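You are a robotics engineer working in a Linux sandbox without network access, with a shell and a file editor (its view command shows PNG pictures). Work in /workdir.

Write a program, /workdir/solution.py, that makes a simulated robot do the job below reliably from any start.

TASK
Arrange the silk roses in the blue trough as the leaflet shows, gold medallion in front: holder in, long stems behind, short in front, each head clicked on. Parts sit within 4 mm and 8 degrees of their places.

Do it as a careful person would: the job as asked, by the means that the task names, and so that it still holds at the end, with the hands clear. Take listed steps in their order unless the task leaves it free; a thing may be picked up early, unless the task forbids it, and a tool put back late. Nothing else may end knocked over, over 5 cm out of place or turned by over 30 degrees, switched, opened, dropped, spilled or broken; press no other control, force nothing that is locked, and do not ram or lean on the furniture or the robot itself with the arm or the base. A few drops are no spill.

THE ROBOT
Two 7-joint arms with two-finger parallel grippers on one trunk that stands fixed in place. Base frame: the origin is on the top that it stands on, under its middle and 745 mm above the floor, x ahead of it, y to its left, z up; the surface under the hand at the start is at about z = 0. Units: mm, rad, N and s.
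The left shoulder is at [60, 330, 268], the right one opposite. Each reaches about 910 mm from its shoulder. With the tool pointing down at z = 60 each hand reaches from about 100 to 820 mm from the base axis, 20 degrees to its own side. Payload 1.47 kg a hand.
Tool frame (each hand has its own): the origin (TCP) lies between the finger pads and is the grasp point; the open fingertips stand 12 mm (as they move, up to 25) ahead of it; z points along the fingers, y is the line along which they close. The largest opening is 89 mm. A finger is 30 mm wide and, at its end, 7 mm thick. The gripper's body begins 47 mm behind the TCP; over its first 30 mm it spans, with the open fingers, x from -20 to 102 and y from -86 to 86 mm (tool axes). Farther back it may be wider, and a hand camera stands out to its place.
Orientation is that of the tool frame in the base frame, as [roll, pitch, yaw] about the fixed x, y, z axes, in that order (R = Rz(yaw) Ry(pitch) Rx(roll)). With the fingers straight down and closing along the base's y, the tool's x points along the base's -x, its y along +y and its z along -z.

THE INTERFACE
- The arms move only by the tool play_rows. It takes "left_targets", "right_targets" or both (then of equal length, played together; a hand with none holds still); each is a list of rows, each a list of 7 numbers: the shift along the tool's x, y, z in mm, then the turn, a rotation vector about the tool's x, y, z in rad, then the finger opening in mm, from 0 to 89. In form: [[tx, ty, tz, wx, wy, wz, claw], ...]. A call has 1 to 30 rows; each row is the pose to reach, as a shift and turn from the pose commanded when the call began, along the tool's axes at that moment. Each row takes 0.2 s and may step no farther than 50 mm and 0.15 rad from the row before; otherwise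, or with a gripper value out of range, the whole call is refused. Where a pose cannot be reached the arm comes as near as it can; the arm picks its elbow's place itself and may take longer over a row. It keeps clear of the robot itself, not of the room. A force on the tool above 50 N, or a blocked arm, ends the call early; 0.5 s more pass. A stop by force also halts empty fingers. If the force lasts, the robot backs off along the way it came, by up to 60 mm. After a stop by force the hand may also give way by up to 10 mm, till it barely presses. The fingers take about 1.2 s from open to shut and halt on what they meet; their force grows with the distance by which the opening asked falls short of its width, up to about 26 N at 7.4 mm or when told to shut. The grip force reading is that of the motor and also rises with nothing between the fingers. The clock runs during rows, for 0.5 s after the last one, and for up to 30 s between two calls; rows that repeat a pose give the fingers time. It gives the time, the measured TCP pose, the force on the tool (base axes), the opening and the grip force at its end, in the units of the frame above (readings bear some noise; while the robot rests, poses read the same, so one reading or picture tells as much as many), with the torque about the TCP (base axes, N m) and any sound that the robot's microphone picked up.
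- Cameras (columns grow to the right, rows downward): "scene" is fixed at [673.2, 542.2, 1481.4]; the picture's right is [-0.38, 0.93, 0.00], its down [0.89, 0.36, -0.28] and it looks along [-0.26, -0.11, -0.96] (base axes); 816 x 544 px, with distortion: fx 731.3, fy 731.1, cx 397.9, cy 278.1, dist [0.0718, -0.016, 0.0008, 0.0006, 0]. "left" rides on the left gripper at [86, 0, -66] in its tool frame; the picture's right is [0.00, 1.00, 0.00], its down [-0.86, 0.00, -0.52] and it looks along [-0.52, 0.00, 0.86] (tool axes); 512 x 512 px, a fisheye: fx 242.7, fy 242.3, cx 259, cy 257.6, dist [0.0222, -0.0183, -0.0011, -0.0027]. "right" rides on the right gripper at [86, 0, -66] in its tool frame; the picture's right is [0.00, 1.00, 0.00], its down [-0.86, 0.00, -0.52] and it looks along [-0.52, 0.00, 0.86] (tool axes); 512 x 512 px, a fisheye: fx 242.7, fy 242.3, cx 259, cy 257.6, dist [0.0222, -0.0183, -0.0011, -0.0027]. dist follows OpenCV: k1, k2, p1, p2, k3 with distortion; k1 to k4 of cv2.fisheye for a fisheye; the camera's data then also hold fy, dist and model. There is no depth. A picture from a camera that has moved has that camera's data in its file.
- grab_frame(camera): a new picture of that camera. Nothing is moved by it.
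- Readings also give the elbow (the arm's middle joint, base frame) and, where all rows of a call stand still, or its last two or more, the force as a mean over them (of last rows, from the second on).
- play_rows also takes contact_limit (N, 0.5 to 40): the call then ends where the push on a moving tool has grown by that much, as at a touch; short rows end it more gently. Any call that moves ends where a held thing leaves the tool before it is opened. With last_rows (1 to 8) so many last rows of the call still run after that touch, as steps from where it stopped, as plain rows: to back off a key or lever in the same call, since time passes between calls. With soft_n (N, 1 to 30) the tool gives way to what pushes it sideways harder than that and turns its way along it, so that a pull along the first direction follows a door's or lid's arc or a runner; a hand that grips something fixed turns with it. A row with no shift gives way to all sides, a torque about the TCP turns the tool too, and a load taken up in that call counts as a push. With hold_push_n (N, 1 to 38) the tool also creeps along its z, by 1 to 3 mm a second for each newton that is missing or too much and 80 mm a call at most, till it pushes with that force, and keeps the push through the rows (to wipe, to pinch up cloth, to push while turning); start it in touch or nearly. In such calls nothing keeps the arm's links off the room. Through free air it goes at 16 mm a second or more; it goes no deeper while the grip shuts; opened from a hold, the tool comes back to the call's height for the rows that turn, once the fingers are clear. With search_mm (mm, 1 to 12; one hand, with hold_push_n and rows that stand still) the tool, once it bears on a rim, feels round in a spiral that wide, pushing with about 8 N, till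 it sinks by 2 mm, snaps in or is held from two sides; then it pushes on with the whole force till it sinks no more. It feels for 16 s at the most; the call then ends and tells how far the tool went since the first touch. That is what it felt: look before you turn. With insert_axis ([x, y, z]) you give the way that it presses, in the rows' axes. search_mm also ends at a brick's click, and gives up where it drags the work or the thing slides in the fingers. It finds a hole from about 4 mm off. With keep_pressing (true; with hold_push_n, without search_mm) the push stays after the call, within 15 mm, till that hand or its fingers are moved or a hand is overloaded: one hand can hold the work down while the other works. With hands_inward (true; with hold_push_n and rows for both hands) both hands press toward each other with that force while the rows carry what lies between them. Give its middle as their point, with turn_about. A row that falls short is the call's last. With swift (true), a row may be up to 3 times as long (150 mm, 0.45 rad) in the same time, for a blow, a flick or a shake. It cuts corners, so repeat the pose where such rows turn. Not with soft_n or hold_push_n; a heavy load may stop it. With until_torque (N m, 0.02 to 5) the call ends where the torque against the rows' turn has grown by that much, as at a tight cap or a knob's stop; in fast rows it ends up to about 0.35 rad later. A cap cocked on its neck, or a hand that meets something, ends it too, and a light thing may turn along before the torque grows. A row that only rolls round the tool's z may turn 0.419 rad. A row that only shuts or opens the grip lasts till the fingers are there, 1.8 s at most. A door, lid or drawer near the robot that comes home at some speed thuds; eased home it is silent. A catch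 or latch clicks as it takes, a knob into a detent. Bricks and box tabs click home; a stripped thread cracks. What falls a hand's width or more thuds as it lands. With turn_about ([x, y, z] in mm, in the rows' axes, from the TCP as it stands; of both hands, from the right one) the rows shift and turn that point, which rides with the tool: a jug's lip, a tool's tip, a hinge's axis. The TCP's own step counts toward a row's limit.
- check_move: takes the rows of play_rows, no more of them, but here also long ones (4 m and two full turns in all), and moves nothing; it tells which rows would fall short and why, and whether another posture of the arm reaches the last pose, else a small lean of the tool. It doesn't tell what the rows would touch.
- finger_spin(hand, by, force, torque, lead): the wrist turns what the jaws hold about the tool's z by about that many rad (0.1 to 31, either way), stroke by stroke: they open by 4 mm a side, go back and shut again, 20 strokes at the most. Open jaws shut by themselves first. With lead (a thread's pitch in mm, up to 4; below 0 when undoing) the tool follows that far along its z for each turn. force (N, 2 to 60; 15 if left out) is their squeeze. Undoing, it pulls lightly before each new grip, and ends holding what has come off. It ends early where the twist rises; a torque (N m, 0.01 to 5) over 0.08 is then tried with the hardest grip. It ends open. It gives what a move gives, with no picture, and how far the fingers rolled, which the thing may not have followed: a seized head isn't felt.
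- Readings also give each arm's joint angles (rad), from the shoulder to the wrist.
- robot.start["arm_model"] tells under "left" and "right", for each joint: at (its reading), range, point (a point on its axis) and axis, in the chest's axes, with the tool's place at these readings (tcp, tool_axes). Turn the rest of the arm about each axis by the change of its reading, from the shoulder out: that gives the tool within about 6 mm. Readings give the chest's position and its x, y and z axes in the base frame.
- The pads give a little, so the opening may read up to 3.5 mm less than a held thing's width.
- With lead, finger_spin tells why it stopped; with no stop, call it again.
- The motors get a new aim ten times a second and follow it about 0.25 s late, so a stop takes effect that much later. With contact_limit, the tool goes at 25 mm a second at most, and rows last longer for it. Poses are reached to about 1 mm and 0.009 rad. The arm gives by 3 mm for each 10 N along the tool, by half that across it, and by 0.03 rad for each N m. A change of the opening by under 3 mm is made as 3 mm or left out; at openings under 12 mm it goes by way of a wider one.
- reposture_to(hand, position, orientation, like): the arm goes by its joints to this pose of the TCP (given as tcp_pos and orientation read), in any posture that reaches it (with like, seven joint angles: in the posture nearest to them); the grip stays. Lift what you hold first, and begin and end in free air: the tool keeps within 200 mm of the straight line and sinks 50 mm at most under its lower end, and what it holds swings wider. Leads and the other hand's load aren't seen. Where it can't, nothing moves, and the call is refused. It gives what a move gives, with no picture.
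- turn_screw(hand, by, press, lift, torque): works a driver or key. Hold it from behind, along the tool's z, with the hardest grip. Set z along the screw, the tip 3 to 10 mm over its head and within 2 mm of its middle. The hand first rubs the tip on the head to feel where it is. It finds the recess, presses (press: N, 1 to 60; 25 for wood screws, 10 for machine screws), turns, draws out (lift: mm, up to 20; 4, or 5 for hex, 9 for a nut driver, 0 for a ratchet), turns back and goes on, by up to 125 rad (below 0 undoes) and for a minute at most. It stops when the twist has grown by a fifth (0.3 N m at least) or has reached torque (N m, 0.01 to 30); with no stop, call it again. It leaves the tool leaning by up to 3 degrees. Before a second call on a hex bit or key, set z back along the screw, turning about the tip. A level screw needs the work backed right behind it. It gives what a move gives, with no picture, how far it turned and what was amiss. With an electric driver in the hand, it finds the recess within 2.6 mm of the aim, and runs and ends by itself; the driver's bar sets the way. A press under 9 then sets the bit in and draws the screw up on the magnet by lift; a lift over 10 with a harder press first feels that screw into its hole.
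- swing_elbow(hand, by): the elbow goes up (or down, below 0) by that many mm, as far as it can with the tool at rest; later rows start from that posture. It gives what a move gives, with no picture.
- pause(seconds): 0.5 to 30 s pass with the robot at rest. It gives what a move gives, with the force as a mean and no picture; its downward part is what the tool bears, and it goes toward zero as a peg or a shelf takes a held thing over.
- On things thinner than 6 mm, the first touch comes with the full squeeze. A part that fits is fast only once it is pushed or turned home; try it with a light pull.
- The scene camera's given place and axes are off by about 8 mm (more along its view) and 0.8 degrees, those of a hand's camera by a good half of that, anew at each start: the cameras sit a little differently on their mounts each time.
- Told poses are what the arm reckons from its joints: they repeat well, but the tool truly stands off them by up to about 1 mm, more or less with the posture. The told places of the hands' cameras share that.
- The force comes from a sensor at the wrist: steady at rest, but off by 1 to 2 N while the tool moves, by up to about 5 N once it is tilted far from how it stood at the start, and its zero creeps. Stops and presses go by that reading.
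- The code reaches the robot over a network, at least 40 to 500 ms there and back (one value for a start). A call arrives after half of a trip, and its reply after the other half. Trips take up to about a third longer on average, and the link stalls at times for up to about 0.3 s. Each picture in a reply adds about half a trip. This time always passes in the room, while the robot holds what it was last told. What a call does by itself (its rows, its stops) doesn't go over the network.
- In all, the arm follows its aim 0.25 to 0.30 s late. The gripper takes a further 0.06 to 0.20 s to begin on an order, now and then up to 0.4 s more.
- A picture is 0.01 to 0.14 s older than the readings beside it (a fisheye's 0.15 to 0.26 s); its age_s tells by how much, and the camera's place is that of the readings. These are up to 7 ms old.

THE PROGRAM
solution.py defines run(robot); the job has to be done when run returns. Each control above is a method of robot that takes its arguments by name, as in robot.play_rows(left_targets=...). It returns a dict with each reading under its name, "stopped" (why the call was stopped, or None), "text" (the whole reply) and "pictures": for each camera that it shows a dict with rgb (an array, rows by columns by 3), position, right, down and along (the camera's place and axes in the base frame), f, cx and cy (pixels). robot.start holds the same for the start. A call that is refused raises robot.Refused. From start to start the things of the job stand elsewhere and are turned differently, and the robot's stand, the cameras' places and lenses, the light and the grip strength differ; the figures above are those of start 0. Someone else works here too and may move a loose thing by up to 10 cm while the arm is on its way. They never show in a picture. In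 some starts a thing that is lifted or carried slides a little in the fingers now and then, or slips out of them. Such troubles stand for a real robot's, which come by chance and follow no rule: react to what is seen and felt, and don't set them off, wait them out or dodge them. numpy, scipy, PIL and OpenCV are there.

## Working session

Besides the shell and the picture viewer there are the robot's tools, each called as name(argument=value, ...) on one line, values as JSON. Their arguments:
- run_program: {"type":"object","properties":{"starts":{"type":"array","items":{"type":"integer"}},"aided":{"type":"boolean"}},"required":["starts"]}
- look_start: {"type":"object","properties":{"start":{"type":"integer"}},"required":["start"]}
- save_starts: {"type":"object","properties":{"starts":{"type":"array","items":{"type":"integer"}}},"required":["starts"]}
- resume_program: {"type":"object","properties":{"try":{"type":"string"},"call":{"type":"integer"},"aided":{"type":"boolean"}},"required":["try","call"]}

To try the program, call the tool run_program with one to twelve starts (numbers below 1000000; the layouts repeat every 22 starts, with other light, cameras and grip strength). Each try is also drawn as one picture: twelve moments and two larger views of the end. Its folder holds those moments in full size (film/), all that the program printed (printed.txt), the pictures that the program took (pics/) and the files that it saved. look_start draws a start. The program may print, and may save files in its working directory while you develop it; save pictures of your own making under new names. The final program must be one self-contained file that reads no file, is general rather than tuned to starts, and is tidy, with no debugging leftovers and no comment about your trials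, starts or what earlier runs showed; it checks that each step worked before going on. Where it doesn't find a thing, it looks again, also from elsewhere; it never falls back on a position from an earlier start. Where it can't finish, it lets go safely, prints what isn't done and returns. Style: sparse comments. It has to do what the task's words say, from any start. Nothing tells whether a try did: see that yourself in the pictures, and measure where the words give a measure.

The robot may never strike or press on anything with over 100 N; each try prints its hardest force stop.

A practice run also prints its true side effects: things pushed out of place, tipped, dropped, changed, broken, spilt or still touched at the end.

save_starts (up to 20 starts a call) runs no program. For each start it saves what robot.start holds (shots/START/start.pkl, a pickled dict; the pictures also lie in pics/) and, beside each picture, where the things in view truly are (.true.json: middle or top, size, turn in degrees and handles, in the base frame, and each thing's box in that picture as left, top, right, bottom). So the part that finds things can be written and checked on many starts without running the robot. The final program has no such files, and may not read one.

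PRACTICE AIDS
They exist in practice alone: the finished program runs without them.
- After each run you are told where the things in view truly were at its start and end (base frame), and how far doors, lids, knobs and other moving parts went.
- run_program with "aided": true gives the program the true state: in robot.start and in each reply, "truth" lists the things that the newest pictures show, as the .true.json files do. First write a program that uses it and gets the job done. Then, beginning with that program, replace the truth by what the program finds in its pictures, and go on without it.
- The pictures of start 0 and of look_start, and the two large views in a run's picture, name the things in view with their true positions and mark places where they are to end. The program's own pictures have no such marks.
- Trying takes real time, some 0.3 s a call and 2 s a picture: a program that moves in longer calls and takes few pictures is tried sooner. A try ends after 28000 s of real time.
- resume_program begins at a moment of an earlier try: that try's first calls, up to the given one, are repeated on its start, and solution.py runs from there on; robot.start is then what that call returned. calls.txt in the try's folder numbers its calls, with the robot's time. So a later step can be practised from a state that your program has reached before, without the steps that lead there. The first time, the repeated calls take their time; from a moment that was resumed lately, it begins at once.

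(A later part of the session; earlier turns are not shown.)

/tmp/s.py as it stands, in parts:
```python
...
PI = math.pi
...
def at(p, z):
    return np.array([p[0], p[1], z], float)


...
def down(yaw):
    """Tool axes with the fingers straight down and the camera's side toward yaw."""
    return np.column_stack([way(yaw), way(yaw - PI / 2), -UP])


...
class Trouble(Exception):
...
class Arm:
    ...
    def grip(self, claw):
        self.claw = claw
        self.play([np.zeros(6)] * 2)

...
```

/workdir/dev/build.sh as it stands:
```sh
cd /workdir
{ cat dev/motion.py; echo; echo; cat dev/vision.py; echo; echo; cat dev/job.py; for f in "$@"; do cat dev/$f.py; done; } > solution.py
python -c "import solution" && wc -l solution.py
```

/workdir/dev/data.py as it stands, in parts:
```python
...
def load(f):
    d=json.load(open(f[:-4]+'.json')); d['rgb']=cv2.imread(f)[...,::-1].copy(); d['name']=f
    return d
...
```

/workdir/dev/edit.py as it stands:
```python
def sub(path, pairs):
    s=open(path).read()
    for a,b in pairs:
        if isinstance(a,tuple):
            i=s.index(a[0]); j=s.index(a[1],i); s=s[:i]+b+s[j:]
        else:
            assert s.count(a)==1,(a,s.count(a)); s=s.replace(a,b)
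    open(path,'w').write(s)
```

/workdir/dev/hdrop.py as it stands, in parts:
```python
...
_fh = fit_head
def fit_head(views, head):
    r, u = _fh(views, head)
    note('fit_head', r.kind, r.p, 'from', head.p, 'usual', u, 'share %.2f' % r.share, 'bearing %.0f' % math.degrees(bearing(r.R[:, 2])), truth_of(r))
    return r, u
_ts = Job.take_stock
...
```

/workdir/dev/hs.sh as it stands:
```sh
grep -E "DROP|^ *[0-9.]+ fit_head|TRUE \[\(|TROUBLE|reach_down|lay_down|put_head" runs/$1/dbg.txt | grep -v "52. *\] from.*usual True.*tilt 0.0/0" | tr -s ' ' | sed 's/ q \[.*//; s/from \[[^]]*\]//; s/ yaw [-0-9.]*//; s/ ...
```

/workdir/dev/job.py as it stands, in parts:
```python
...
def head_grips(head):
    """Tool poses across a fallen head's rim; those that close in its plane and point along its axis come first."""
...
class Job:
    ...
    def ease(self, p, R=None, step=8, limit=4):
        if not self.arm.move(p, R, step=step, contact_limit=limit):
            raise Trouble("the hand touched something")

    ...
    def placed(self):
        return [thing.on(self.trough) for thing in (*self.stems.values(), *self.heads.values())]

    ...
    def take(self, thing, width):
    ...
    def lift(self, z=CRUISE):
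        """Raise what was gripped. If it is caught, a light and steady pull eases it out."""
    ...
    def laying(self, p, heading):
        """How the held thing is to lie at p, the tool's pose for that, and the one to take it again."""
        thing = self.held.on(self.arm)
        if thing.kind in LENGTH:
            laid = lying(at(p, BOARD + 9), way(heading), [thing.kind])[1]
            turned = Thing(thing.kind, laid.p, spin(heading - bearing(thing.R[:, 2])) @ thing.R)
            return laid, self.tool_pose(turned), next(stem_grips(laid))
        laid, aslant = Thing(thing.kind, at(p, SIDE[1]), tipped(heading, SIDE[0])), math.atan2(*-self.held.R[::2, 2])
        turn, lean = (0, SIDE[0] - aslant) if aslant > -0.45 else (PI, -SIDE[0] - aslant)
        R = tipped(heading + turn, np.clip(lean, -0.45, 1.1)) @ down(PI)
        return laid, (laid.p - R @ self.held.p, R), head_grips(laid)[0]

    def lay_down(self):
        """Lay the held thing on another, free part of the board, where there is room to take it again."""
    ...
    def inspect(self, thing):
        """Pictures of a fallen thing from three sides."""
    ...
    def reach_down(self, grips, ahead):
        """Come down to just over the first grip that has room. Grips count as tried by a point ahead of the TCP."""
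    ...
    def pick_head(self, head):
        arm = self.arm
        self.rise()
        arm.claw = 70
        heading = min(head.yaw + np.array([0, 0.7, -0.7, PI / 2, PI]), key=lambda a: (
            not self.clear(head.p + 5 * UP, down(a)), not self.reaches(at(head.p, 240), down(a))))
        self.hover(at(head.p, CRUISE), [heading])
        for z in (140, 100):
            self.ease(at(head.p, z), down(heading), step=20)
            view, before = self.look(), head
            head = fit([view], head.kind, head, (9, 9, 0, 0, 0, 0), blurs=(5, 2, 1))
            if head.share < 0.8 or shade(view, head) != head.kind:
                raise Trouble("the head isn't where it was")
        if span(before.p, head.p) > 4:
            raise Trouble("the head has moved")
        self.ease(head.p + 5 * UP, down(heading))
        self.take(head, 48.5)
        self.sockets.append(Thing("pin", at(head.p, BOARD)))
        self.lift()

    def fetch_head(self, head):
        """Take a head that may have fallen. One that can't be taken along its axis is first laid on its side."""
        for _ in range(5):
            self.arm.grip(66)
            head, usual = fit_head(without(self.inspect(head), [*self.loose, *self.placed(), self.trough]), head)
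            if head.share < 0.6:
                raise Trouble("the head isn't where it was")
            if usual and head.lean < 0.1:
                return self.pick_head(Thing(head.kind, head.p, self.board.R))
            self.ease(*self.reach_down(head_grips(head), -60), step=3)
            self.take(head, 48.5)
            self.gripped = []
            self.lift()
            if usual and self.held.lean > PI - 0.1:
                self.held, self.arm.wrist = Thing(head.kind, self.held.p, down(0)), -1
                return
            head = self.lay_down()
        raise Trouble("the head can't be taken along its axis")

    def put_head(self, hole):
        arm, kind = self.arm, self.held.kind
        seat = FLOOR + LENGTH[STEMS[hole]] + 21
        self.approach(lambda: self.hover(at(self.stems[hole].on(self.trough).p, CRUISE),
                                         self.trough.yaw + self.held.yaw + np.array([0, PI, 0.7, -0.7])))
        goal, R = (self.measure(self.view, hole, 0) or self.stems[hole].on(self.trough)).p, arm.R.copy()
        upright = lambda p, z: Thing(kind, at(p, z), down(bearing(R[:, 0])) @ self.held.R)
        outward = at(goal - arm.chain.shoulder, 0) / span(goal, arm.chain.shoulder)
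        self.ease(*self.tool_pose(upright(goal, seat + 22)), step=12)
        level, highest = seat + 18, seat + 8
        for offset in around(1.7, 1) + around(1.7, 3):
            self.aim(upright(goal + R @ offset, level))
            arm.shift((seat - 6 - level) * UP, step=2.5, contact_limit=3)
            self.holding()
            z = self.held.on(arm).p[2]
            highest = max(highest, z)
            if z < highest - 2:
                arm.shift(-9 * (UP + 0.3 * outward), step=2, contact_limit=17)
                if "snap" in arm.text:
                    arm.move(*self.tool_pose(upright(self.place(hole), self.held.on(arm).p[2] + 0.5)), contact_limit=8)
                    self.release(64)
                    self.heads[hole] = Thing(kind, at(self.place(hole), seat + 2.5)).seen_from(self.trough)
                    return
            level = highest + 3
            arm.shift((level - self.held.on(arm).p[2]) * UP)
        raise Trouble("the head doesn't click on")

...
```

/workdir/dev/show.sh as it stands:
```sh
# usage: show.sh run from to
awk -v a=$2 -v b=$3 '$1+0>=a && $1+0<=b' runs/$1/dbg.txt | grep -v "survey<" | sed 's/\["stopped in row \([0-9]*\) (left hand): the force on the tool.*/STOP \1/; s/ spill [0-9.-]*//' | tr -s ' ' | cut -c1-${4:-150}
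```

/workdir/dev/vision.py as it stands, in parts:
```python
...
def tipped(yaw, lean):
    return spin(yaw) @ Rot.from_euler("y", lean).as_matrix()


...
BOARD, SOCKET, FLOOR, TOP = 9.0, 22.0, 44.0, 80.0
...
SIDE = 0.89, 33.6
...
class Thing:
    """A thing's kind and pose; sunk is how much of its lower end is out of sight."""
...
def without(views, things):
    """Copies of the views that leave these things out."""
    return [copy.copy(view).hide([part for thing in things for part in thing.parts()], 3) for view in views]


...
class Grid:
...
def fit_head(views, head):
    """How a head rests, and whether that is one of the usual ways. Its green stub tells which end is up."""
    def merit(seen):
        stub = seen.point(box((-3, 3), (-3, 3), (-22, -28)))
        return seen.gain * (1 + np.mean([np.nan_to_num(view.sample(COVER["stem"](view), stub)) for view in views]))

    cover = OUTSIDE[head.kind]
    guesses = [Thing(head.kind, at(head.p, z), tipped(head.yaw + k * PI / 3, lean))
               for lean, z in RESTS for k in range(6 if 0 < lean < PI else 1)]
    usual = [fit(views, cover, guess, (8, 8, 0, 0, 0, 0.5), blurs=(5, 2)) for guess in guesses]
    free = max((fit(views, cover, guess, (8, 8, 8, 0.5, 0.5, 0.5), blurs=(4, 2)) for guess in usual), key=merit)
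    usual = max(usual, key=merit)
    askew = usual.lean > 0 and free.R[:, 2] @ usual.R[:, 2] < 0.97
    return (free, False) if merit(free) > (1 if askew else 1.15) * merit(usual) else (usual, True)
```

```bash
cd /workdir/dev; python - <<'EOF'
from edit import sub
sub('job.py', [
('''        turn, lean = (0, SIDE[0] - aslant) if aslant > -0.45 else (PI, -SIDE[0] - aslant)
        R = tipped(heading + turn, np.clip(lean, -0.45, 1.1)) @ down(PI)
''', '''        R = tipped(heading + PI * (aslant < -0.1), np.clip(-aslant, -0.45, 1.1)) @ down(PI)
'''),
('''"""How the held thing is to lie at p, the tool's pose for that, and the one to take it again."""''',
 '''"""How the held thing may come to lie at p, and the tool's poses to leave it there and to take it again."""'''),
(("    def fetch_head(self, head):", "    def put_head("), '''    def fetch_head(self, head):
        """Take a head that may have fallen. It is set down as upright as the wrist allows, till it stands."""
        for _ in range(6):
            self.arm.grip(66)
            head = fit_head(without(self.inspect(head), [*self.loose, *self.placed(), self.trough]), head)
            if head.share < 0.6:
                raise Trouble("the head isn't where it was")
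            if head.lean < 0.1:
                return self.pick_head(Thing(head.kind, head.p, self.board.R))
            self.ease(*self.reach_down(head_grips(head), -60), step=3)
            self.take(head, 48.5)
            self.gripped = []
            self.lift()
            head = self.lay_down()
        raise Trouble("the head doesn't stand up")

'''),
('''        self.sockets.append(Thing("pin", at(head.p, BOARD)))
''', '''        if head.p[2] > 46:
            self.sockets.append(Thing("pin", at(head.p, BOARD)))
'''),
])
sub('vision.py', [
('''    usual = max(usual, key=merit)
    askew = usual.lean > 0 and free.R[:, 2] @ usual.R[:, 2] < 0.97
    return (free, False) if merit(free) > (1 if askew else 1.15) * merit(usual) else (usual, True)''',
'''    usual = max(usual, key=merit)
    return free if merit(free) > (1.12 if usual.lean == 0 else 1.03) * merit(usual) else usual'''),
('''"""How a head rests, and whether that is one of the usual ways. Its green stub tells which end is up."""''',
 '''"""How a head rests; the usual ways are favoured. Its green stub tells which end is up."""'''),
])
sub('hdrop.py', [("r, u = _fh(views, head)", "r = _fh(views, head)"), ("'usual', u, ", ""), ("return r, u", "return r")])
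EOF
cd ..; sed -i 's/usual True.\*tilt/.*tilt/' dev/hs.sh; sh dev/build.sh dbg hdrop; awk 'length>120' dev/job.py dev/vision.py
```

```text
1501 solution.py
```

run_program(starts=[1005,1008,1010,1015,1003,1012], aided=true)

```text
start 1005: the program ran to its end; ended at 1964 s after 1082 calls; force stops 0; side effects: none; picture: runs/065_start1005/film.png
truly, at the start (base frame, mm): blue flower trough middle [287.0, 340.0, 47.0], turned -102.0 degrees; green stem holder middle [439.0, 309.0, 43.0], turned 87.0 degrees; long rose stem middle [251.0, -11.0, 73.0], turned 177.0 degrees; long rose stem middle [255.0, 64.0, 73.0], turned 177.0 degrees; long rose stem middle [259.0, 138.0, 73.0], turned 177.0 degrees; short rose stem middle [381.0, -19.0, 56.0], turned 177.0 degrees; short rose stem middle [385.0, 56.0, 56.0], turned 177.0 degrees; short rose stem middle [389.0, 131.0, 56.0], turned 177.0 degrees; white silk rose middle [414.0, 567.0, 42.0], turned 87.0 degrees; red silk rose middle [289.0, 492.0, 42.0], turned 87.0 degrees; white silk rose middle [299.0, 656.0, 42.0], turned 87.0 degrees; pink silk rose middle [409.0, 486.0, 42.0], turned 87.0 degrees; yellow silk rose middle [419.0, 649.0, 42.0], turned 87.0 degrees; pink silk rose middle [294.0, 574.0, 42.0], turned 87.0 degrees; brown work board middle [339.0, 314.0, 16.0], turned 87.0 degrees
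truly, at the end (base frame, mm): blue flower trough middle [287.0, 340.0, 47.0], turned -102.0 degrees; green stem holder middle [288.0, 340.0, 70.0], turned 78.0 degrees; long rose stem middle [330.0, 399.0, 108.0], turned -102.0 degrees; long rose stem middle [302.0, 270.0, 108.0], turned -101.0 degrees; long rose stem middle [316.0, 334.0, 108.0], turned -101.0 degrees; short rose stem middle [274.0, 410.0, 91.0], turned -102.0 degrees; short rose stem middle [247.0, 282.0, 91.0], turned -101.0 degrees; short rose stem middle [260.0, 346.0, 91.0], turned -101.0 degrees; white silk rose middle [330.0, 399.0, 185.0], turned -102.0 degrees; red silk rose middle [316.0, 334.0, 185.0], turned 28.0 degrees; white silk rose middle [301.0, 270.0, 185.0], turned -57.0 degrees; pink silk rose middle [274.0, 410.0, 150.0], turned -102.0 degrees; yellow silk rose middle [260.0, 346.0, 150.0], turned -101.0 degrees; pink silk rose middle [247.0, 282.0, 150.0], turned -101.0 degrees; brown work board middle [339.0, 314.0, 16.0], turned 87.0 degrees
pink head: it slipped out of the fingers (pink)
red head: it slipped out of the fingers (red)
white head: it slipped out of the fingers (white)

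start 1008: the program ran to its end; ended at 1525 s after 749 calls; force stops 0; side effects: none; picture: runs/065_start1008/film.png
truly, at the start (base frame, mm): blue flower trough middle [351.0, 300.0, 47.0], turned 90.0 degrees; green stem holder middle [496.0, 300.0, 43.0], turned 90.0 degrees; long rose stem middle [327.0, -30.0, 73.0], turned -180.0 degrees; long rose stem middle [327.0, 45.0, 73.0], turned -180.0 degrees; long rose stem middle [327.0, 120.0, 73.0], turned -180.0 degrees; short rose stem middle [440.0, -48.0, 56.0], turned -15.0 degrees; short rose stem middle [457.0, 45.0, 56.0], turned -180.0 degrees; short rose stem middle [457.0, 120.0, 56.0], turned -180.0 degrees; white silk rose middle [456.0, 557.0, 42.0], turned 90.0 degrees; red silk rose middle [336.0, 475.0, 42.0], turned 90.0 degrees; white silk rose middle [336.0, 639.0, 42.0], turned 90.0 degrees; pink silk rose middle [456.0, 475.0, 42.0], turned 90.0 degrees; yellow silk rose middle [456.0, 639.0, 42.0], turned 90.0 degrees; pink silk rose middle [336.0, 557.0, 42.0], turned 90.0 degrees; brown work board middle [396.0, 300.0, 16.0], turned 90.0 degrees
truly, at the end (base frame, mm): blue flower trough middle [351.0, 300.0, 47.0], turned 90.0 degrees; green stem holder middle [351.0, 300.0, 70.0], turned 90.0 degrees; long rose stem middle [323.0, 234.0, 108.0], turned 90.0 degrees; long rose stem middle [323.0, 366.0, 108.0], turned 89.0 degrees; long rose stem middle [323.0, 300.0, 108.0], turned 90.0 degrees; short rose stem middle [379.0, 234.0, 91.0], turned 91.0 degrees; short rose stem middle [378.0, 365.0, 91.0], turned 90.0 degrees; white silk rose middle [323.0, 234.0, 185.0], turned 90.0 degrees; red silk rose middle [323.0, 300.0, 185.0], turned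 -135.0 degrees; white silk rose middle [323.0, 366.0, 185.0], turned 90.0 degrees; pink silk rose middle [379.0, 234.0, 150.0], turned 90.0 degrees; yellow silk rose middle [378.0, 299.0, 150.0], turned 90.0 degrees; pink silk rose middle [378.0, 365.0, 150.0], turned 90.0 degrees; brown work board middle [396.0, 300.0, 16.0], turned 90.0 degrees
pink head: it slipped out of the fingers (pink)
red head: it slipped out of the fingers (red)
white head: it slipped out of the fingers (white)

start 1010: the program ran to its end; ended at 1623 s after 846 calls; force stops 0; side effects: none; picture: runs/065_start1010/film.png
truly, at the start (base frame, mm): blue flower trough middle [388.0, 239.0, 47.0], turned 46.0 degrees; green stem holder middle [492.0, 138.0, 43.0], turned 46.0 degrees; long rose stem middle [140.0, 21.0, 73.0], turned 136.0 degrees; long rose stem middle [192.0, 74.0, 73.0], turned 136.0 degrees; long rose stem middle [245.0, 128.0, 73.0], turned 136.0 degrees; short rose stem middle [233.0, -70.0, 56.0], turned 136.0 degrees; short rose stem middle [285.0, -17.0, 56.0], turned 136.0 degrees; short rose stem middle [338.0, 37.0, 56.0], turned 136.0 degrees; white silk rose middle [643.0, 349.0, 42.0], turned 46.0 degrees; red silk rose middle [500.0, 375.0, 42.0], turned 46.0 degrees; white silk rose middle [615.0, 492.0, 42.0], turned 46.0 degrees; pink silk rose middle [586.0, 291.0, 42.0], turned 46.0 degrees; yellow silk rose middle [701.0, 408.0, 42.0], turned 46.0 degrees; pink silk rose middle [558.0, 433.0, 42.0], turned 46.0 degrees; rose leaflet middle [334.0, 631.0, 133.0], turned 56.0 degrees; brown work board middle [421.0, 208.0, 16.0], turned 46.0 degrees
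truly, at the end (base frame, mm): blue flower trough middle [389.0, 239.0, 47.0], turned 46.0 degrees; green stem holder middle [388.0, 241.0, 70.0], turned 45.0 degrees; long rose stem middle [321.0, 213.0, 108.0], turned 45.0 degrees; long rose stem middle [414.0, 308.0, 108.0], turned 45.0 degrees; short rose stem middle [362.0, 175.0, 91.0], turned 45.0 degrees; short rose stem middle [454.0, 267.0, 91.0], turned 45.0 degrees; short rose stem middle [409.0, 221.0, 91.0], turned 44.0 degrees; white silk rose middle [321.0, 213.0, 185.0], turned 45.0 degrees; red silk rose middle [369.0, 260.0, 185.0], turned 49.0 degrees; white silk rose middle [413.0, 308.0, 185.0], turned 46.0 degrees; pink silk rose middle [362.0, 175.0, 150.0], turned 45.0 degrees; yellow silk rose middle [409.0, 221.0, 150.0], turned 45.0 degrees; pink silk rose middle [454.0, 267.0, 150.0], turned 152.0 degrees; brown work board middle [421.0, 208.0, 16.0], turned 46.0 degrees; rose leaflet middle [334.0, 631.0, 133.0], turned 56.0 degrees
pink head: it slipped out of the fingers (pink)
pink head: there is no room for the hand
pink head: there is no room for the hand
pink head: there is no room for the hand
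red head: it slipped out of the fingers (red)
pink head: it slipped out of the fingers (pink)

start 1015: the program ran to its end; ended at 1408 s after 786 calls; force stops 0; side effects: none; picture: runs/065_start1015/film.png
truly, at the start (base frame, mm): blue flower trough middle [307.0, 272.0, 47.0], turned 89.0 degrees; green stem holder middle [452.0, 270.0, 43.0], turned 89.0 degrees; long rose stem middle [278.0, -58.0, 73.0], turned 179.0 degrees; long rose stem middle [279.0, 17.0, 73.0], turned 179.0 degrees; long rose stem middle [280.0, 92.0, 73.0], turned 179.0 degrees; short rose stem middle [408.0, -59.0, 56.0], turned 179.0 degrees; short rose stem middle [409.0, 16.0, 56.0], turned 179.0 degrees; short rose stem middle [410.0, 91.0, 56.0], turned 179.0 degrees; white silk rose middle [414.0, 528.0, 42.0], turned 89.0 degrees; red silk rose middle [293.0, 447.0, 42.0], turned 89.0 degrees; white silk rose middle [295.0, 611.0, 42.0], turned 89.0 degrees; pink silk rose middle [413.0, 446.0, 42.0], turned 89.0 degrees; yellow silk rose middle [415.0, 610.0, 42.0], turned 89.0 degrees; pink silk rose middle [294.0, 529.0, 42.0], turned 89.0 degrees; brown work board middle [352.0, 271.0, 16.0], turned 89.0 degrees
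truly, at the end (base frame, mm): blue flower trough middle [307.0, 272.0, 47.0], turned 89.0 degrees; green stem holder middle [309.0, 272.0, 70.0], turned 89.0 degrees; long rose stem middle [281.0, 207.0, 108.0], turned 88.0 degrees; long rose stem middle [282.0, 338.0, 108.0], turned 89.0 degrees; long rose stem middle [281.0, 273.0, 108.0], turned 89.0 degrees; short rose stem middle [337.0, 207.0, 91.0], turned 89.0 degrees; short rose stem middle [338.0, 339.0, 91.0], turned 89.0 degrees; short rose stem middle [336.0, 273.0, 91.0], turned 90.0 degrees; white silk rose middle [281.0, 207.0, 185.0], turned -80.0 degrees; red silk rose middle [281.0, 273.0, 185.0], turned 91.0 degrees; white silk rose middle [282.0, 338.0, 185.0], turned 103.0 degrees; pink silk rose middle [337.0, 207.0, 150.0], turned 90.0 degrees; yellow silk rose middle [336.0, 273.0, 150.0], turned 90.0 degrees; pink silk rose middle [338.0, 339.0, 150.0], turned 90.0 degrees; brown work board middle [352.0, 271.0, 16.0], turned 89.0 degrees
white head: it slipped out of the fingers (white)
red head: it slipped out of the fingers (red)
white head: it slipped out of the fingers (white)

start 1003: the program ran to its end; ended at 1450 s after 780 calls; force stops 0; side effects: none; picture: runs/065_start1003/film.png
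truly, at the start (base frame, mm): blue flower trough middle [305.0, 249.0, 47.0], turned 86.0 degrees; green stem holder middle [449.0, 241.0, 43.0], turned 86.0 degrees; long rose stem middle [259.0, -78.0, 73.0], turned 176.0 degrees; long rose stem middle [264.0, -3.0, 73.0], turned 176.0 degrees; long rose stem middle [268.0, 71.0, 73.0], turned 176.0 degrees; short rose stem middle [389.0, -86.0, 56.0], turned 176.0 degrees; short rose stem middle [394.0, -11.0, 56.0], turned 176.0 degrees; short rose stem middle [398.0, 63.0, 56.0], turned 176.0 degrees; white silk rose middle [425.0, 500.0, 42.0], turned 86.0 degrees; red silk rose middle [300.0, 425.0, 42.0], turned 86.0 degrees; white silk rose middle [310.0, 589.0, 42.0], turned 86.0 degrees; pink silk rose middle [420.0, 418.0, 42.0], turned 86.0 degrees; yellow silk rose middle [430.0, 581.0, 42.0], turned 86.0 degrees; pink silk rose middle [305.0, 507.0, 42.0], turned 86.0 degrees; brown work board middle [349.0, 247.0, 16.0], turned 86.0 degrees
truly, at the end (base frame, mm): blue flower trough middle [305.0, 249.0, 47.0], turned 86.0 degrees; green stem holder middle [305.0, 249.0, 70.0], turned 86.0 degrees; long rose stem middle [272.0, 186.0, 108.0], turned 86.0 degrees; long rose stem middle [283.0, 318.0, 108.0], turned 87.0 degrees; long rose stem middle [277.0, 252.0, 108.0], turned 86.0 degrees; short rose stem middle [328.0, 182.0, 91.0], turned 85.0 degrees; short rose stem middle [339.0, 313.0, 91.0], turned 86.0 degrees; short rose stem middle [333.0, 248.0, 91.0], turned 86.0 degrees; white silk rose middle [272.0, 186.0, 185.0], turned 86.0 degrees; red silk rose middle [277.0, 252.0, 185.0], turned 89.0 degrees; white silk rose middle [283.0, 318.0, 185.0], turned 87.0 degrees; pink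 silk rose middle [328.0, 182.0, 150.0], turned 86.0 degrees; yellow silk rose middle [333.0, 248.0, 150.0], turned 43.0 degrees; pink silk rose middle [339.0, 313.0, 150.0], turned -103.0 degrees; brown work board middle [349.0, 247.0, 16.0], turned 86.0 degrees
yellow head: it slipped out of the fingers (yellow)
pink head: it slipped out of the fingers (pink)
white head: it slipped out of the fingers (white)

start 1012: the program ran to its end; ended at 1396 s after 731 calls; force stops 0; side effects: none; picture: runs/065_start1012/film.png
truly, at the start (base frame, mm): blue flower trough middle [279.0, 357.0, 47.0], turned 123.0 degrees; green stem holder middle [439.0, 349.0, 43.0], turned 93.0 degrees; long rose stem middle [286.0, 11.0, 73.0], turned -177.0 degrees; long rose stem middle [282.0, 86.0, 73.0], turned -177.0 degrees; long rose stem middle [279.0, 161.0, 73.0], turned -177.0 degrees; short rose stem middle [416.0, 18.0, 56.0], turned -177.0 degrees; short rose stem middle [412.0, 93.0, 56.0], turned -177.0 degrees; short rose stem middle [408.0, 167.0, 56.0], turned -177.0 degrees; white silk rose middle [386.0, 604.0, 42.0], turned 93.0 degrees; red silk rose middle [270.0, 516.0, 42.0], turned 93.0 degrees; white silk rose middle [262.0, 680.0, 42.0], turned 93.0 degrees; pink silk rose middle [390.0, 522.0, 42.0], turned 93.0 degrees; yellow silk rose middle [382.0, 686.0, 42.0], turned 93.0 degrees; pink silk rose middle [266.0, 598.0, 42.0], turned 93.0 degrees; brown work board middle [339.0, 344.0, 16.0], turned 93.0 degrees
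truly, at the end (base frame, mm): blue flower trough middle [275.0, 358.0, 47.0], turned 122.0 degrees; green stem holder middle [275.0, 358.0, 70.0], turned 121.0 degrees; long rose stem middle [285.0, 288.0, 108.0], turned 122.0 degrees; long rose stem middle [218.0, 399.0, 108.0], turned 123.0 degrees; long rose stem middle [250.0, 343.0, 108.0], turned 121.0 degrees; short rose stem middle [332.0, 316.0, 91.0], turned 122.0 degrees; short rose stem middle [265.0, 429.0, 91.0], turned 123.0 degrees; short rose stem middle [298.0, 372.0, 91.0], turned 121.0 degrees; white silk rose middle [218.0, 399.0, 185.0], turned 123.0 degrees; red silk rose middle [250.0, 343.0, 185.0], turned 134.0 degrees; white silk rose middle [285.0, 288.0, 185.0], turned 122.0 degrees; pink silk rose middle [332.0, 316.0, 150.0], turned 125.0 degrees; yellow silk rose middle [298.0, 372.0, 150.0], turned 45.0 degrees; pink silk rose middle [265.0, 429.0, 150.0], turned 77.0 degrees; brown work board middle [339.0, 344.0, 16.0], turned 93.0 degrees; rose leaflet middle [-14.0, 673.0, 133.0], turned 87.0 degrees
pink head: it slipped out of the fingers (pink)
yellow head: it slipped out of the fingers (yellow)
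white head: it slipped out of the fingers (white)
```

```bash
cd /workdir; for r in 1012 1003 1010; do echo == $r; sh dev/hs.sh 065_start$r | grep -v -E "TRUE|slipped"; done; for r in 1005 1008 1010 1015 1003 1012; do awk '/ take (pink|red|white|yellow)/{t=$1; n=0; g=$0} / aim /{n++} / put_head/{printf "%d(%ds) ", n-1, $1-t}' runs/065_start$r/dbg.txt; echo; done; grep "fit refit_trough" runs/065_start1012/dbg.txt | tr -s ' ' | cut -c1-140
```

```text
== 1012
 458.7 DROP pink f 0.30 [355.7 472.2 274.7]
 515.2 fit_head pink [354.84 472.7 40. ]  share 0.97 bearing 0 err [-1.16 -0.3 -0.5 ] tilt 0.0/0
 557.8 put_head 
 623.3 DROP yellow f 0.25 [354.8 602.2 274. ]
 678.7 fit_head yellow [295.93 590.91 33.6 ]  share 0.91 bearing 169 err [-0.05 -0.6 -0.01] tilt 51.0/50
 696.1 reach_down [295.93 590.91 45.6 ] z [ 0. 0. -1.]
 734.9 lay_down yellow [439.82 341.82 33.6 ] 92
 770.1 fit_head yellow [435.2 338.8 40. ]  share 0.94 bearing 0 err [-0.8 -0.2 -0.5] tilt 0.0/0
 824.8 put_head 
 869.2 fit_head pink [256.04 600.19 52.74]  share 0.98 bearing 168 err [-0.15 0.35 -0.02] tilt 21.8/20
 883.5 reach_down [253.43 602.58 64.2 ] z [ 0.22 -0.2 -0.96]
 911.1 lay_down pink [439.82 341.82 33.6 ] 92
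 949.6 fit_head pink [444.13 342.76 40. ]  share 0.97 bearing 0 err [ 0.13 -0.24 -0.5 ] tilt 0.0/0
1003.8 put_head 
1075.8 DROP white f -0.16 [385.8 603.8 231.1]
1184.5 put_head 
== 1003
 499.8 DROP yellow f 0.48 [368.7 422.3 274.1]
 575.2 fit_head yellow [390.47 402.02 33.6 ]  share 0.92 bearing -37 err [-1.08 -0.11 -0.01] tilt 51.0/51
 600.6 reach_down [399.04 395.63 47.04] z [-0.71 0.53 -0.45]
 627.6 lay_down yellow [447.98 235.33 33.6 ] 86
 661.5 fit_head yellow [446.01 232.28 40. ]  share 0.95 bearing 0 err [ 0.01 -0.72 -0.5 ] tilt 0.0/0
 712.8 put_head 
 781.1 DROP pink f 0.37 [304.8 409. 274.1]
 863.3 fit_head pink [300.52 380.37 33.6 ]  share 0.95 bearing -119 err [ 0.5 0.49 -0.01] tilt 51.0/53
 880.9 reach_down [300.52 380.37 53.6 ] z [ 0. 0. -1.]
 917.7 lay_down pink [447.98 235.33 33.6 ] 86
 954.9 fit_head pink [444.31 250.11 33.6 ]  share 0.96 bearing 68 err [-0.8 -1.43 -0.01] tilt 51.0/51
 972.8 reach_down [447.88 258.73 41.15] z [-0.3 -0.72 -0.63]
1000.1 lay_down pink [445.02 190.42 33.6 ] 86
1037.7 fit_head pink [444.54 190.12 40. ]  share 0.97 bearing 0 err [-0.46 -0.88 -0.5 ] tilt 0.0/0
1087.2 put_head 
1156.1 DROP white f 0.11 [413. 471.1 274.6]
1217.0 fit_head white [418.23 470.83 40. ]  share 0.95 bearing 0 err [ 0.23 -1.17 -0.5 ] tilt 0.0/0
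1259.2 put_head 
== 1010
 569.2 DROP pink f 0.05 [547.4 422. 275. ]
 637.4 fit_head pink [549.98 376.07 37.17]  share 0.92 bearing -122 err [-1.43 -0.12 3.98] tilt 83.5/85
 637.4 TROUBLE there is no room for the hand
 703.5 fit_head pink [549.68 376.12 36.97]  share 0.92 bearing -122 err [-1.77 -0.03 3.89] tilt 84.1/85
 703.5 TROUBLE there is no room for the hand
 776.2 fit_head pink [549.8 376.04 36.8 ]  share 0.92 bearing -123 err [-1.57 -0.18 3.6 ] tilt 83.4/85
 776.2 TROUBLE there is no room for the hand
 905.1 put_head 
 969.4 DROP red f -0.24 [497.1 374.3 210.9]
1091.5 put_head 
1124.5 fit_head pink [550.11 376.09 36.51]  share 0.92 bearing -123 err [-1.26 -0.13 3.31] tilt 83.4/85
1141.9 reach_down [546.45 370.39 46.41] z [ 0.3 0.48 -0.83]
1181.7 lay_down pink [492.08 148.69 33.6 ] 46
1218.9 fit_head pink [500.91 160.48 33.6 ]  share 0.96 bearing 48 err [-1.58 -0.55 -0.01] tilt 51.0/51
1237.1 reach_down [493.71 152.58 47.04] z [ 0.6 0.66 -0.45]
1263.9 lay_down pink [460.89 116.25 33.6 ] 46
1299.6 fit_head pink [460.46 116.45 33.6 ]  share 0.96 bearing 45 err [-1.33 -0.3 -0.01] tilt 51.0/52
1317.1 reach_down [467.08 123.02 41.15] z [-0.55 -0.55 -0.63]
1344.7 lay_down pink [523.27 181.13 33.6 ] 46
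1382.3 fit_head pink [523.38 181.33 40. ]  share 0.97 bearing 0 err [-1.62 -0.67 -0.5 ] tilt 0.0/0
1406.0 DROP pink f -0.18 [523.5 180.7 225. ]
1465.6 fit_head pink [522.75 181.16 40. ]  share 0.97 bearing 0 err [-1.25 -0.84 -0.5 ] tilt 0.0/0
1518.5 put_head 
0(23s) 1(29s) 4(36s) 20(122s) 15(102s) 15(106s) 
0(21s) 0(21s) 0(19s) 0(23s) 0(31s) 0(20s) 
1(34s) 0(29s) 0(33s) 0(31s) 3(32s) 0(28s) 
1(25s) 0(20s) 0(19s) 1(36s) 1(21s) 15(101s) 
0(21s) 0(32s) 0(30s) 0(21s) 0(18s) 0(20s) 
0(20s) 0(34s) 0(33s) 0(21s) 0(19s) 0(20s) 
 63.1 fit refit_trough trough [279. 357.44 0. ] d [-0.09 -0.09 0. ] dyaw 0.9 share 0.97 err [-0. 0.44 0. ] yaw 0.3 tilt 0.0/0
 70.8 fit refit_trough trough [278.95 357.35 0. ] d [-0.04 -0.09 0. ] dyaw 0.1 share 0.99 err [-0.05 0.35 0. ] yaw 0.4 tilt 0.0/0
 70.8 fit refit_trough trough [278.95 357.35 0. ] d [-0.04 -0.09 0. ] dyaw 0.1 share 0.99 err [-0.05 0.35 0. ] yaw 0.4 tilt 0.0/0
 78.4 fit refit_trough trough [279.13 357.44 0. ] d [0.18 0.09 0. ] dyaw -0.1 share 0.99 err [ 0.13 0.44 -0. ] yaw 0.3 tilt 0.0/0
 78.4 fit refit_trough trough [279.13 357.44 0. ] d [0.18 0.09 0. ] dyaw -0.1 share 0.99 err [ 0.13 0.44 -0. ] yaw 0.3 tilt 0.0/0
 94.4 fit refit_trough trough [278.03 357.39 0. ] d [-1.1 -0.05 0. ] dyaw -0.5 share 0.98 err [-0.97 0.39 -0. ] yaw -0.2 tilt 0.0/0
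 114.8 fit refit_trough trough [278.98 356.93 0. ] d [-0.15 -0.51 0. ] dyaw -0.3 share 1.00 err [-0.02 -0.07 -0. ] yaw 0.0 tilt 0.0/0
 160.4 fit refit_trough trough [279.26 356.62 0. ] d [ 0.13 -0.82 0. ] dyaw -0.2 share 0.99 err [ 0.26 -0.38 -0. ] yaw 0.0 tilt 0.0/0
 205.0 fit refit_trough trough [278.08 358.17 0. ] d [-1.05 0.72 0. ] dyaw -0.2 share 0.99 err [-0.92 1.17 0. ] yaw 0.1 tilt 0.0/0
 254.4 fit refit_trough trough [278.77 357.86 0. ] d [-0.36 0.42 0. ] dyaw -0.2 share 0.99 err [-0.23 0.86 -0. ] yaw 0.0 tilt 0.0/0
 297.6 fit refit_trough trough [278.89 356.79 0. ] d [-0.24 -0.66 0. ] dyaw -0.2 share 0.99 err [-0.11 -0.21 -0. ] yaw 0.1 tilt 0.0/0
 342.2 fit refit_trough trough [277.64 358.14 0. ] d [-1.48 0.69 0. ] dyaw -0.1 share 0.99 err [-1.36 1.14 -0. ] yaw 0.2 tilt 0.0/0
 392.6 fit refit_trough trough [279.43 357.55 0. ] d [0.3 0.11 0. ] dyaw -0.3 share 0.99 err [ 0.43 0.55 -0. ] yaw 0.0 tilt 0.0/0
 543.4 fit refit_trough trough [278.9 358.02 0. ] d [-0.22 0.58 0. ] dyaw -0.2 share 0.99 err [-0.1 1.02 -0. ] yaw 0.1 tilt 0.0/0
 808.7 fit refit_trough trough [273.87 357.41 0. ] d [-5.25 -0.04 0. ] dyaw -1.3 share 0.99 err [-1.13 -0.59 -0. ] yaw -0.0 tilt 0.0/0
 808.7 fit refit_trough trough [273.91 357.39 0. ] d [ 0.03 -0.02 0. ] dyaw 0.0 share 0.99 err [-1.09 -0.61 -0. ] yaw -0.0 tilt 0.0/0
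 810.0 fit refit_trough trough [273.68 357.4 0. ] d [-0.22 0.01 0. ] dyaw -0.0 share 0.99 err [-1.32 -0.6 -0. ] yaw -0.1 tilt 0.0/0
 988.6 fit refit_trough trough [273.87 357.42 0. ] d [-0.03 0.04 0. ] dyaw 0.2 share 0.99 err [-1.13 -0.58 -0. ] yaw 0.1 tilt 0.0/0
1172.5 fit refit_trough trough [274.66 357.81 0. ] d [0.75 0.43 0. ] dyaw 0.1 share 0.99 err [-0.34 -0.19 -0. ] yaw 0.1 tilt 0.0/0
1245.1 fit refit_trough trough [274.72 357.41 0. ] d [0.81 0.02 0. ] dyaw 0.1 share 0.99 err [-0.28 -0.59 -0. ] yaw 0.1 tilt 0.0/0
1322.1 fit refit_trough trough [274.32 357.99 0. ] d [0.41 0.61 0. ] dyaw 0.0 share 0.98 err [-0.68 -0.01 -0. ] yaw 0.0 tilt 0.0/0
```

```bash
cd /workdir; python - <<'EOF'
import json
L=json.load(open('runs/065_start1012/log.json')); last=None
for l in L:
    for t in l['truth']:
        if 'trough' in t['name']:
            k=(tuple(t['centre']),t['yaw'])
            if k!=last: print(round(l['t']),l['tag'],k); last=k
EOF
sh dev/show.sh 065_start1012 678 740 170 | head -30; echo; grep -n "put_head\| take " runs/065_start1005/dbg.txt | tail -14 | cut -c1-80
```

```text
7 spot_board<g ((279.0, 357.0, 47.0), 123.0)
744 inspect<fetch_head ((275.0, 358.0, 47.0), 122.0)
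 678.7 look 100 inspect<fetch_head [300.2 588.5 151.7] -1.58 65.5
 678.7 fit_head yellow [295.93 590.91 33.6 ] from [300.05 588.53 52. ] share 0.91 bearing 169 err [-0.05 -0.6 -0.01] yaw -89.7 tilt 51.0/50
 696.1 reach_down [295.93 590.91 45.6 ] z [ 0. 0. -1.] q [-1.51 0.48 0.87 2.15 2.59 -0.75 -0.47]
 699.5 take yellow [ 0.51 -0. 12.1 ] gap 48.8
 703.7 lift [-0.1 0.1 -0.5]
 728.4 X [440.5 331. 59.7] [2.7 0.2 1. ] STOP 19
 734.9 lay_down yellow [439.82 341.82 33.6 ] 92

336: 831.5 put_head 
347: 885.1 take red [-0.07 -0.    5.4 ] gap 48.4
366: 970.6 take red [-7.16 -0.   16.27] gap 47.7
375:1053.7 take red [ 0.32  0.   13.03] gap 47.1
384:1137.3 take red [ 0.02  0.   12.06] gap 48.4
396:1218.3 take red [-0.33 -0.    5.5 ] gap 48.0
433:1321.2 put_head 
441:1387.9 take white [ 0.03  0.   11.64] gap 48.4
450:1472.0 take white [ 0.02 -0.   11.6 ] gap 48.0
462:1557.1 take white [-0.3  0.   5.3] gap 47.7
482:1650.5 take white [-9.29 -0.   17.3 ] gap 47.7
491:1737.5 take white [ 0.47  0.   11.92] gap 47.1
503:1820.9 take white [-0.05 -0.    5.6 ] gap 46.8
540:1927.4 put_head 
```

```bash
cd /workdir; sed -n 300,336p runs/065_start1005/dbg.txt | tr -s ' ' | sed 's/\["stopped in row \([0-9]*\) (left hand): the force on the tool.*/STOP \1/' | cut -c1-150; python - <<'EOF'
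import json
L=json.load(open('runs/065_start1005/log.json'))
for l in L:
    if 700<l['t']<740 or 1240<l['t']<1250:
        print(round(l['t']),l['tag'],l['p'],[round(x,2) for x in l['q']],[(t['name'][:5],t['centre'],t['tilt']) for t in l['truth'] if ('long' in t['name'] or 'silk' in t['name']) and t['centre'][2]>100 and t['centre'][2]!=150])
EOF
```

```text
 742.9 X [324.4 398.3 208.1] [0.6 0.7 1.9] STOP 3
 746.9 aim [327.5 397.45 206.9 ]
 748.1 X [327.6 397.7 208. ] [0.6 0.8 1.7] STOP 3
 752.1 aim [323.78 396.35 206.1 ]
 753.5 X [323.9 396.5 207.8] [0.8 0.5 1.9] STOP 4
 757.4 aim [326.58 396.34 206.9 ]
 758.7 X [326.7 396.3 207.9] [0.8 0.6 1.8] STOP 3
 762.6 aim [325.92 397.16 206.2 ]
 763.9 X [326.4 398. 207.8] [0.6 0.6 2. ] STOP 4
 767.9 aim [326.28 398.94 207. ]
 769.2 X [326.5 398.8 207.7] [0.6 0.5 1.8] STOP 4
 773.1 aim [324.78 395.14 206.5 ]
 774.5 X [325. 395.1 208. ] [0.8 0.8 1.7] STOP 3
 776.3 aim [324.16 398.29 206.1 ]
 777.5 X [324.1 398. 207.9] [0.7 0.6 1.5] STOP 3
 779.4 aim [327.21 397.93 205.9 ]
 780.7 X [327.7 397.9 207.8] [0.6 0.7 1.7] STOP 4
 784.7 aim [324.2 396.77 206.5 ]
 786.1 X [324.9 396.8 207.6] [0.6 0.6 2. ] STOP 4
 790.0 aim [327.6 396.17 206.5 ]
 791.2 X [328. 396.2 207.9] [0.5 0.9 1.6] STOP 3
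 795.2 aim [324.19 399.85 206.9 ]
 796.5 X [324.5 399.9 207.8] [0.7 1. 1.8] STOP 3
 800.5 aim [328.09 399.85 206.9 ]
 801.8 X [328.4 399.9 207.8] [0.6 0.7 2.1] STOP 4
 805.8 aim [324.7 394.45 207.2 ]
 807.1 X [324.6 394.3 208. ] [0.6 1. 1.5] STOP 3
 809.0 aim [326.49 394.25 206.8 ]
 810.4 X [326.9 394. 207.7] [0.8 0.8 1.5] STOP 4
 814.5 aim [323. 398.25 206.1 ]
 815.7 X [323.5 398.1 207.8] [0.6 0.6 2. ] STOP 3
 819.7 aim [328.7 397.15 205.9 ]
 821.0 X [328.9 397.1 207.9] [0.8 0.8 1.6] STOP 4
 825.0 aim [326.66 399.93 205.4 ]
 826.8 X [327.4 400.3 201.2] [0.7 1.1 2.6] STOP 6
 828.5 X [325.4 400.3 199.5] [ 0.6 1.1 18.1] ['heard: snap']
 831.5 put_head 
702 pick_head<fetch_head [414.1, 567.8, 140.2] [-0.96, 0.49, 0.52, 1.71, 2.86, -1.01, -1.98] [('long ', [326.0, 400.0, 108.0], 0), ('long ', [298.0, 271.0, 108.0], 0), ('long ', [312.0, 336.0, 108.0], 0)]
705 pick_head<fetch_head [413.0, 566.2, 99.4] [-0.95, 0.53, 0.5, 1.77, 2.82, -0.91, -1.94] [('long ', [326.0, 400.0, 108.0], 0), ('long ', [298.0, 271.0, 108.0], 0), ('long ', [312.0, 336.0, 108.0], 0)]
720 track<approach [326.6, 400.3, 274.5] [0.65, -0.25, -0.75, 2.09, 2.96, -1.24, 1.33] [('long ', [326.0, 400.0, 108.0], 0), ('long ', [298.0, 271.0, 108.0], 0), ('long ', [312.0, 336.0, 108.0], 0), ('white', [327.0, 398.0, 259.0], 1)]
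```

```bash
cd /workdir; sed -n 284,300p runs/065_start1005/dbg.txt | tr -s ' ' | sed 's/\["stopped in row \([0-9]*\) (left hand): the force on the tool.*/STOP \1/' | cut -c1-150; echo; sed -n 396,410p runs/065_start1005/dbg.txt | tr -s ' ' | sed 's/\["stopped in row \([0-9]*\) (left hand): the force on the tool.*/STOP \1/' | cut -c1-150; echo ...;  sed -n 428,433p runs/065_start1005/dbg.txt | tr -s ' ' | sed 's/\["stopped in row \([0-9]*\) (left hand): the force on the tool.*/STOP \1/' | cut -c1-150; for d in runs/061_* runs/06[345]_*; do echo -n "$d "; awk '/ take (pink|red|white|yellow)/{t=$1; n=0; g=$0} / aim /{n++} / put_head/{printf "%d ", n-1}' $d/dbg.txt; echo; done
```

```text
 687.9 fit_head white [413.75 567.02 52. ] from [417.64 566.95 52. ] share 0.94 bearing 0 err [-0.25 0.02 -0.5 ] yaw -26.3 tilt 0.0/0
 702.0 look 100 pick_head<fetch_head [414.1 567.8 140.2] 1.51 69.8
 702.0 fit pick_head white [412.88 566.56 52. ] d [-0.87 -0.47 0. ] dyaw 0.0 share 0.98 err [-1.12 -0.44 -0.5 ] yaw -0.8 tilt 0.0/0
 704.6 look 101 pick_head<fetch_head [413. 566.2 99.4] 1.51 69.8
 704.6 fit pick_head white [413.1 566.76 52. ] d [0.22 0.2 0. ] dyaw 0.0 share 0.98 err [-0.9 -0.24 -0.5 ] yaw -0.8 tilt 0.0/0
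 709.3 take white [ 0.05 -0. 4.7 ] gap 48.4
 713.1 lift [0.6 0.7 0.5]
 720.4 look 102 track<approach [326.6 400.3 274.5] -1.78 48.4
 720.4 fit refit_trough trough [287.48 338.99 0. ] d [ 1.71 -2.04 0. ] dyaw -0.3 share 0.99 err [ 0.48 -1.01 -0. ] yaw -0.1 tilt 0.0/0
 726.5 aim [325.7 397.25 211.1 ]
 728.3 X [325.9 397.1 207.8] [0.6 0.5 1.4] STOP 6
 732.2 aim [325.9 399.25 205.8 ]
 733.5 X [326.4 399.2 207.8] [0.7 0.6 1.8] STOP 3
 736.4 aim [325.4 395.75 206.2 ]
 737.8 X [326.1 395.6 207.8] [0.6 0.8 1.7] STOP 4
 741.7 aim [324.3 398.45 206.4 ]
 742.9 X [324.4 398.3 208.1] [0.6 0.7 1.9] STOP 3

1218.3 take red [-0.33 -0. 5.5 ] gap 48.0
1222.4 lift [0.5 0.8 1.1]
1238.2 look 129 track<approach [313.6 335.1 274.9] -1.78 48.0
1238.2 fit refit_trough trough [287.29 339.92 0. ] d [ 1.52 -1.1 0. ] dyaw -0.6 share 0.99 err [ 0.29 -0.08 -0. ] yaw -0.3 tilt 0.0/0
1244.4 aim [311.19 333.69 211.3 ]
1246.1 X [311.1 333.2 208.5] [0.4 0.6 2.4] STOP 5
1250.0 aim [310.61 334.95 206. ]
1251.4 X [310.9 334.5 208.5] [0.5 0.9 2.5] STOP 4
1253.2 aim [310.36 332.33 206. ]
1254.6 X [310.4 331.8 208.1] [0.8 0.8 2.4] STOP 3
1258.5 aim [309.66 334.43 205.8 ]
1259.7 X [309.6 333.9 208.6] [0.7 0.8 2. ] STOP 3
1262.6 aim [312.48 334.18 206.4 ]
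1264.0 X [312.4 334.1 208.5] [0.7 0.7 2. ] STOP 4
1267.9 aim [309.46 333.33 205.8 ]
...
1309.8 aim [308.95 336.62 206.7 ]
1311.2 X [309.4 336.2 208.4] [0.5 0.5 1.9] STOP 4
1315.1 aim [312.94 337.03 206.7 ]
1317.0 X [312.9 336.6 201.9] [0.6 0.8 2.4] STOP 6
1318.9 X [311.4 336.2 200.3] [0.2 0.7 3.3] ['heard: snap', "stopped in row 5 (left hand): the force on the tool changed by as much as was asked; the c
1321.2 put_head 
runs/061_start1019 0 0 0 1 0 0 
runs/061_start1070 0 4 0 0 1 0 
runs/061_start1112 0 0 0 0 0 0 
runs/061_start1128 1 0 0 1 0 0 
runs/061_start1133 0 0 0 0 0 0 
runs/061_start1137 0 6 0 0 4 
runs/061_start1140 0 0 0 0 0 0 
runs/061_start1142 0 0 0 0 0 0 
runs/061_start1198 0 0 0 0 0 0 
runs/061_start458 0 0 0 0 0 0 
runs/063_start1001 0 0 0 0 4 0 
runs/063_start1005 0 0 4 1 1 
runs/063_start1008 0 0 0 0 0 0 
runs/063_start1013 0 0 0 0 1 23 
runs/063_start1018 0 0 0 0 0 
runs/063_start1137 0 4 0 0 1 0 
runs/064_start1002 0 0 5 0 0 0 
runs/064_start1005 1 0 4 1 1 36 
runs/064_start1008 0 0 0 0 0 6 
runs/064_start1010 0 0 5 0 0 2 
runs/064_start1015 1 0 0 23 4 0 
runs/064_start1021 0 0 0 4 0 0 
runs/065_start1003 0 0 0 0 0 0 
runs/065_start1005 0 1 4 20 15 15 
runs/065_start1008 0 0 0 0 0 0 
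runs/065_start1010 1 0 0 0 3 0 
runs/065_start1012 0 0 0 0 0 0 
runs/065_start1015 1 0 0 1 1 15 
```

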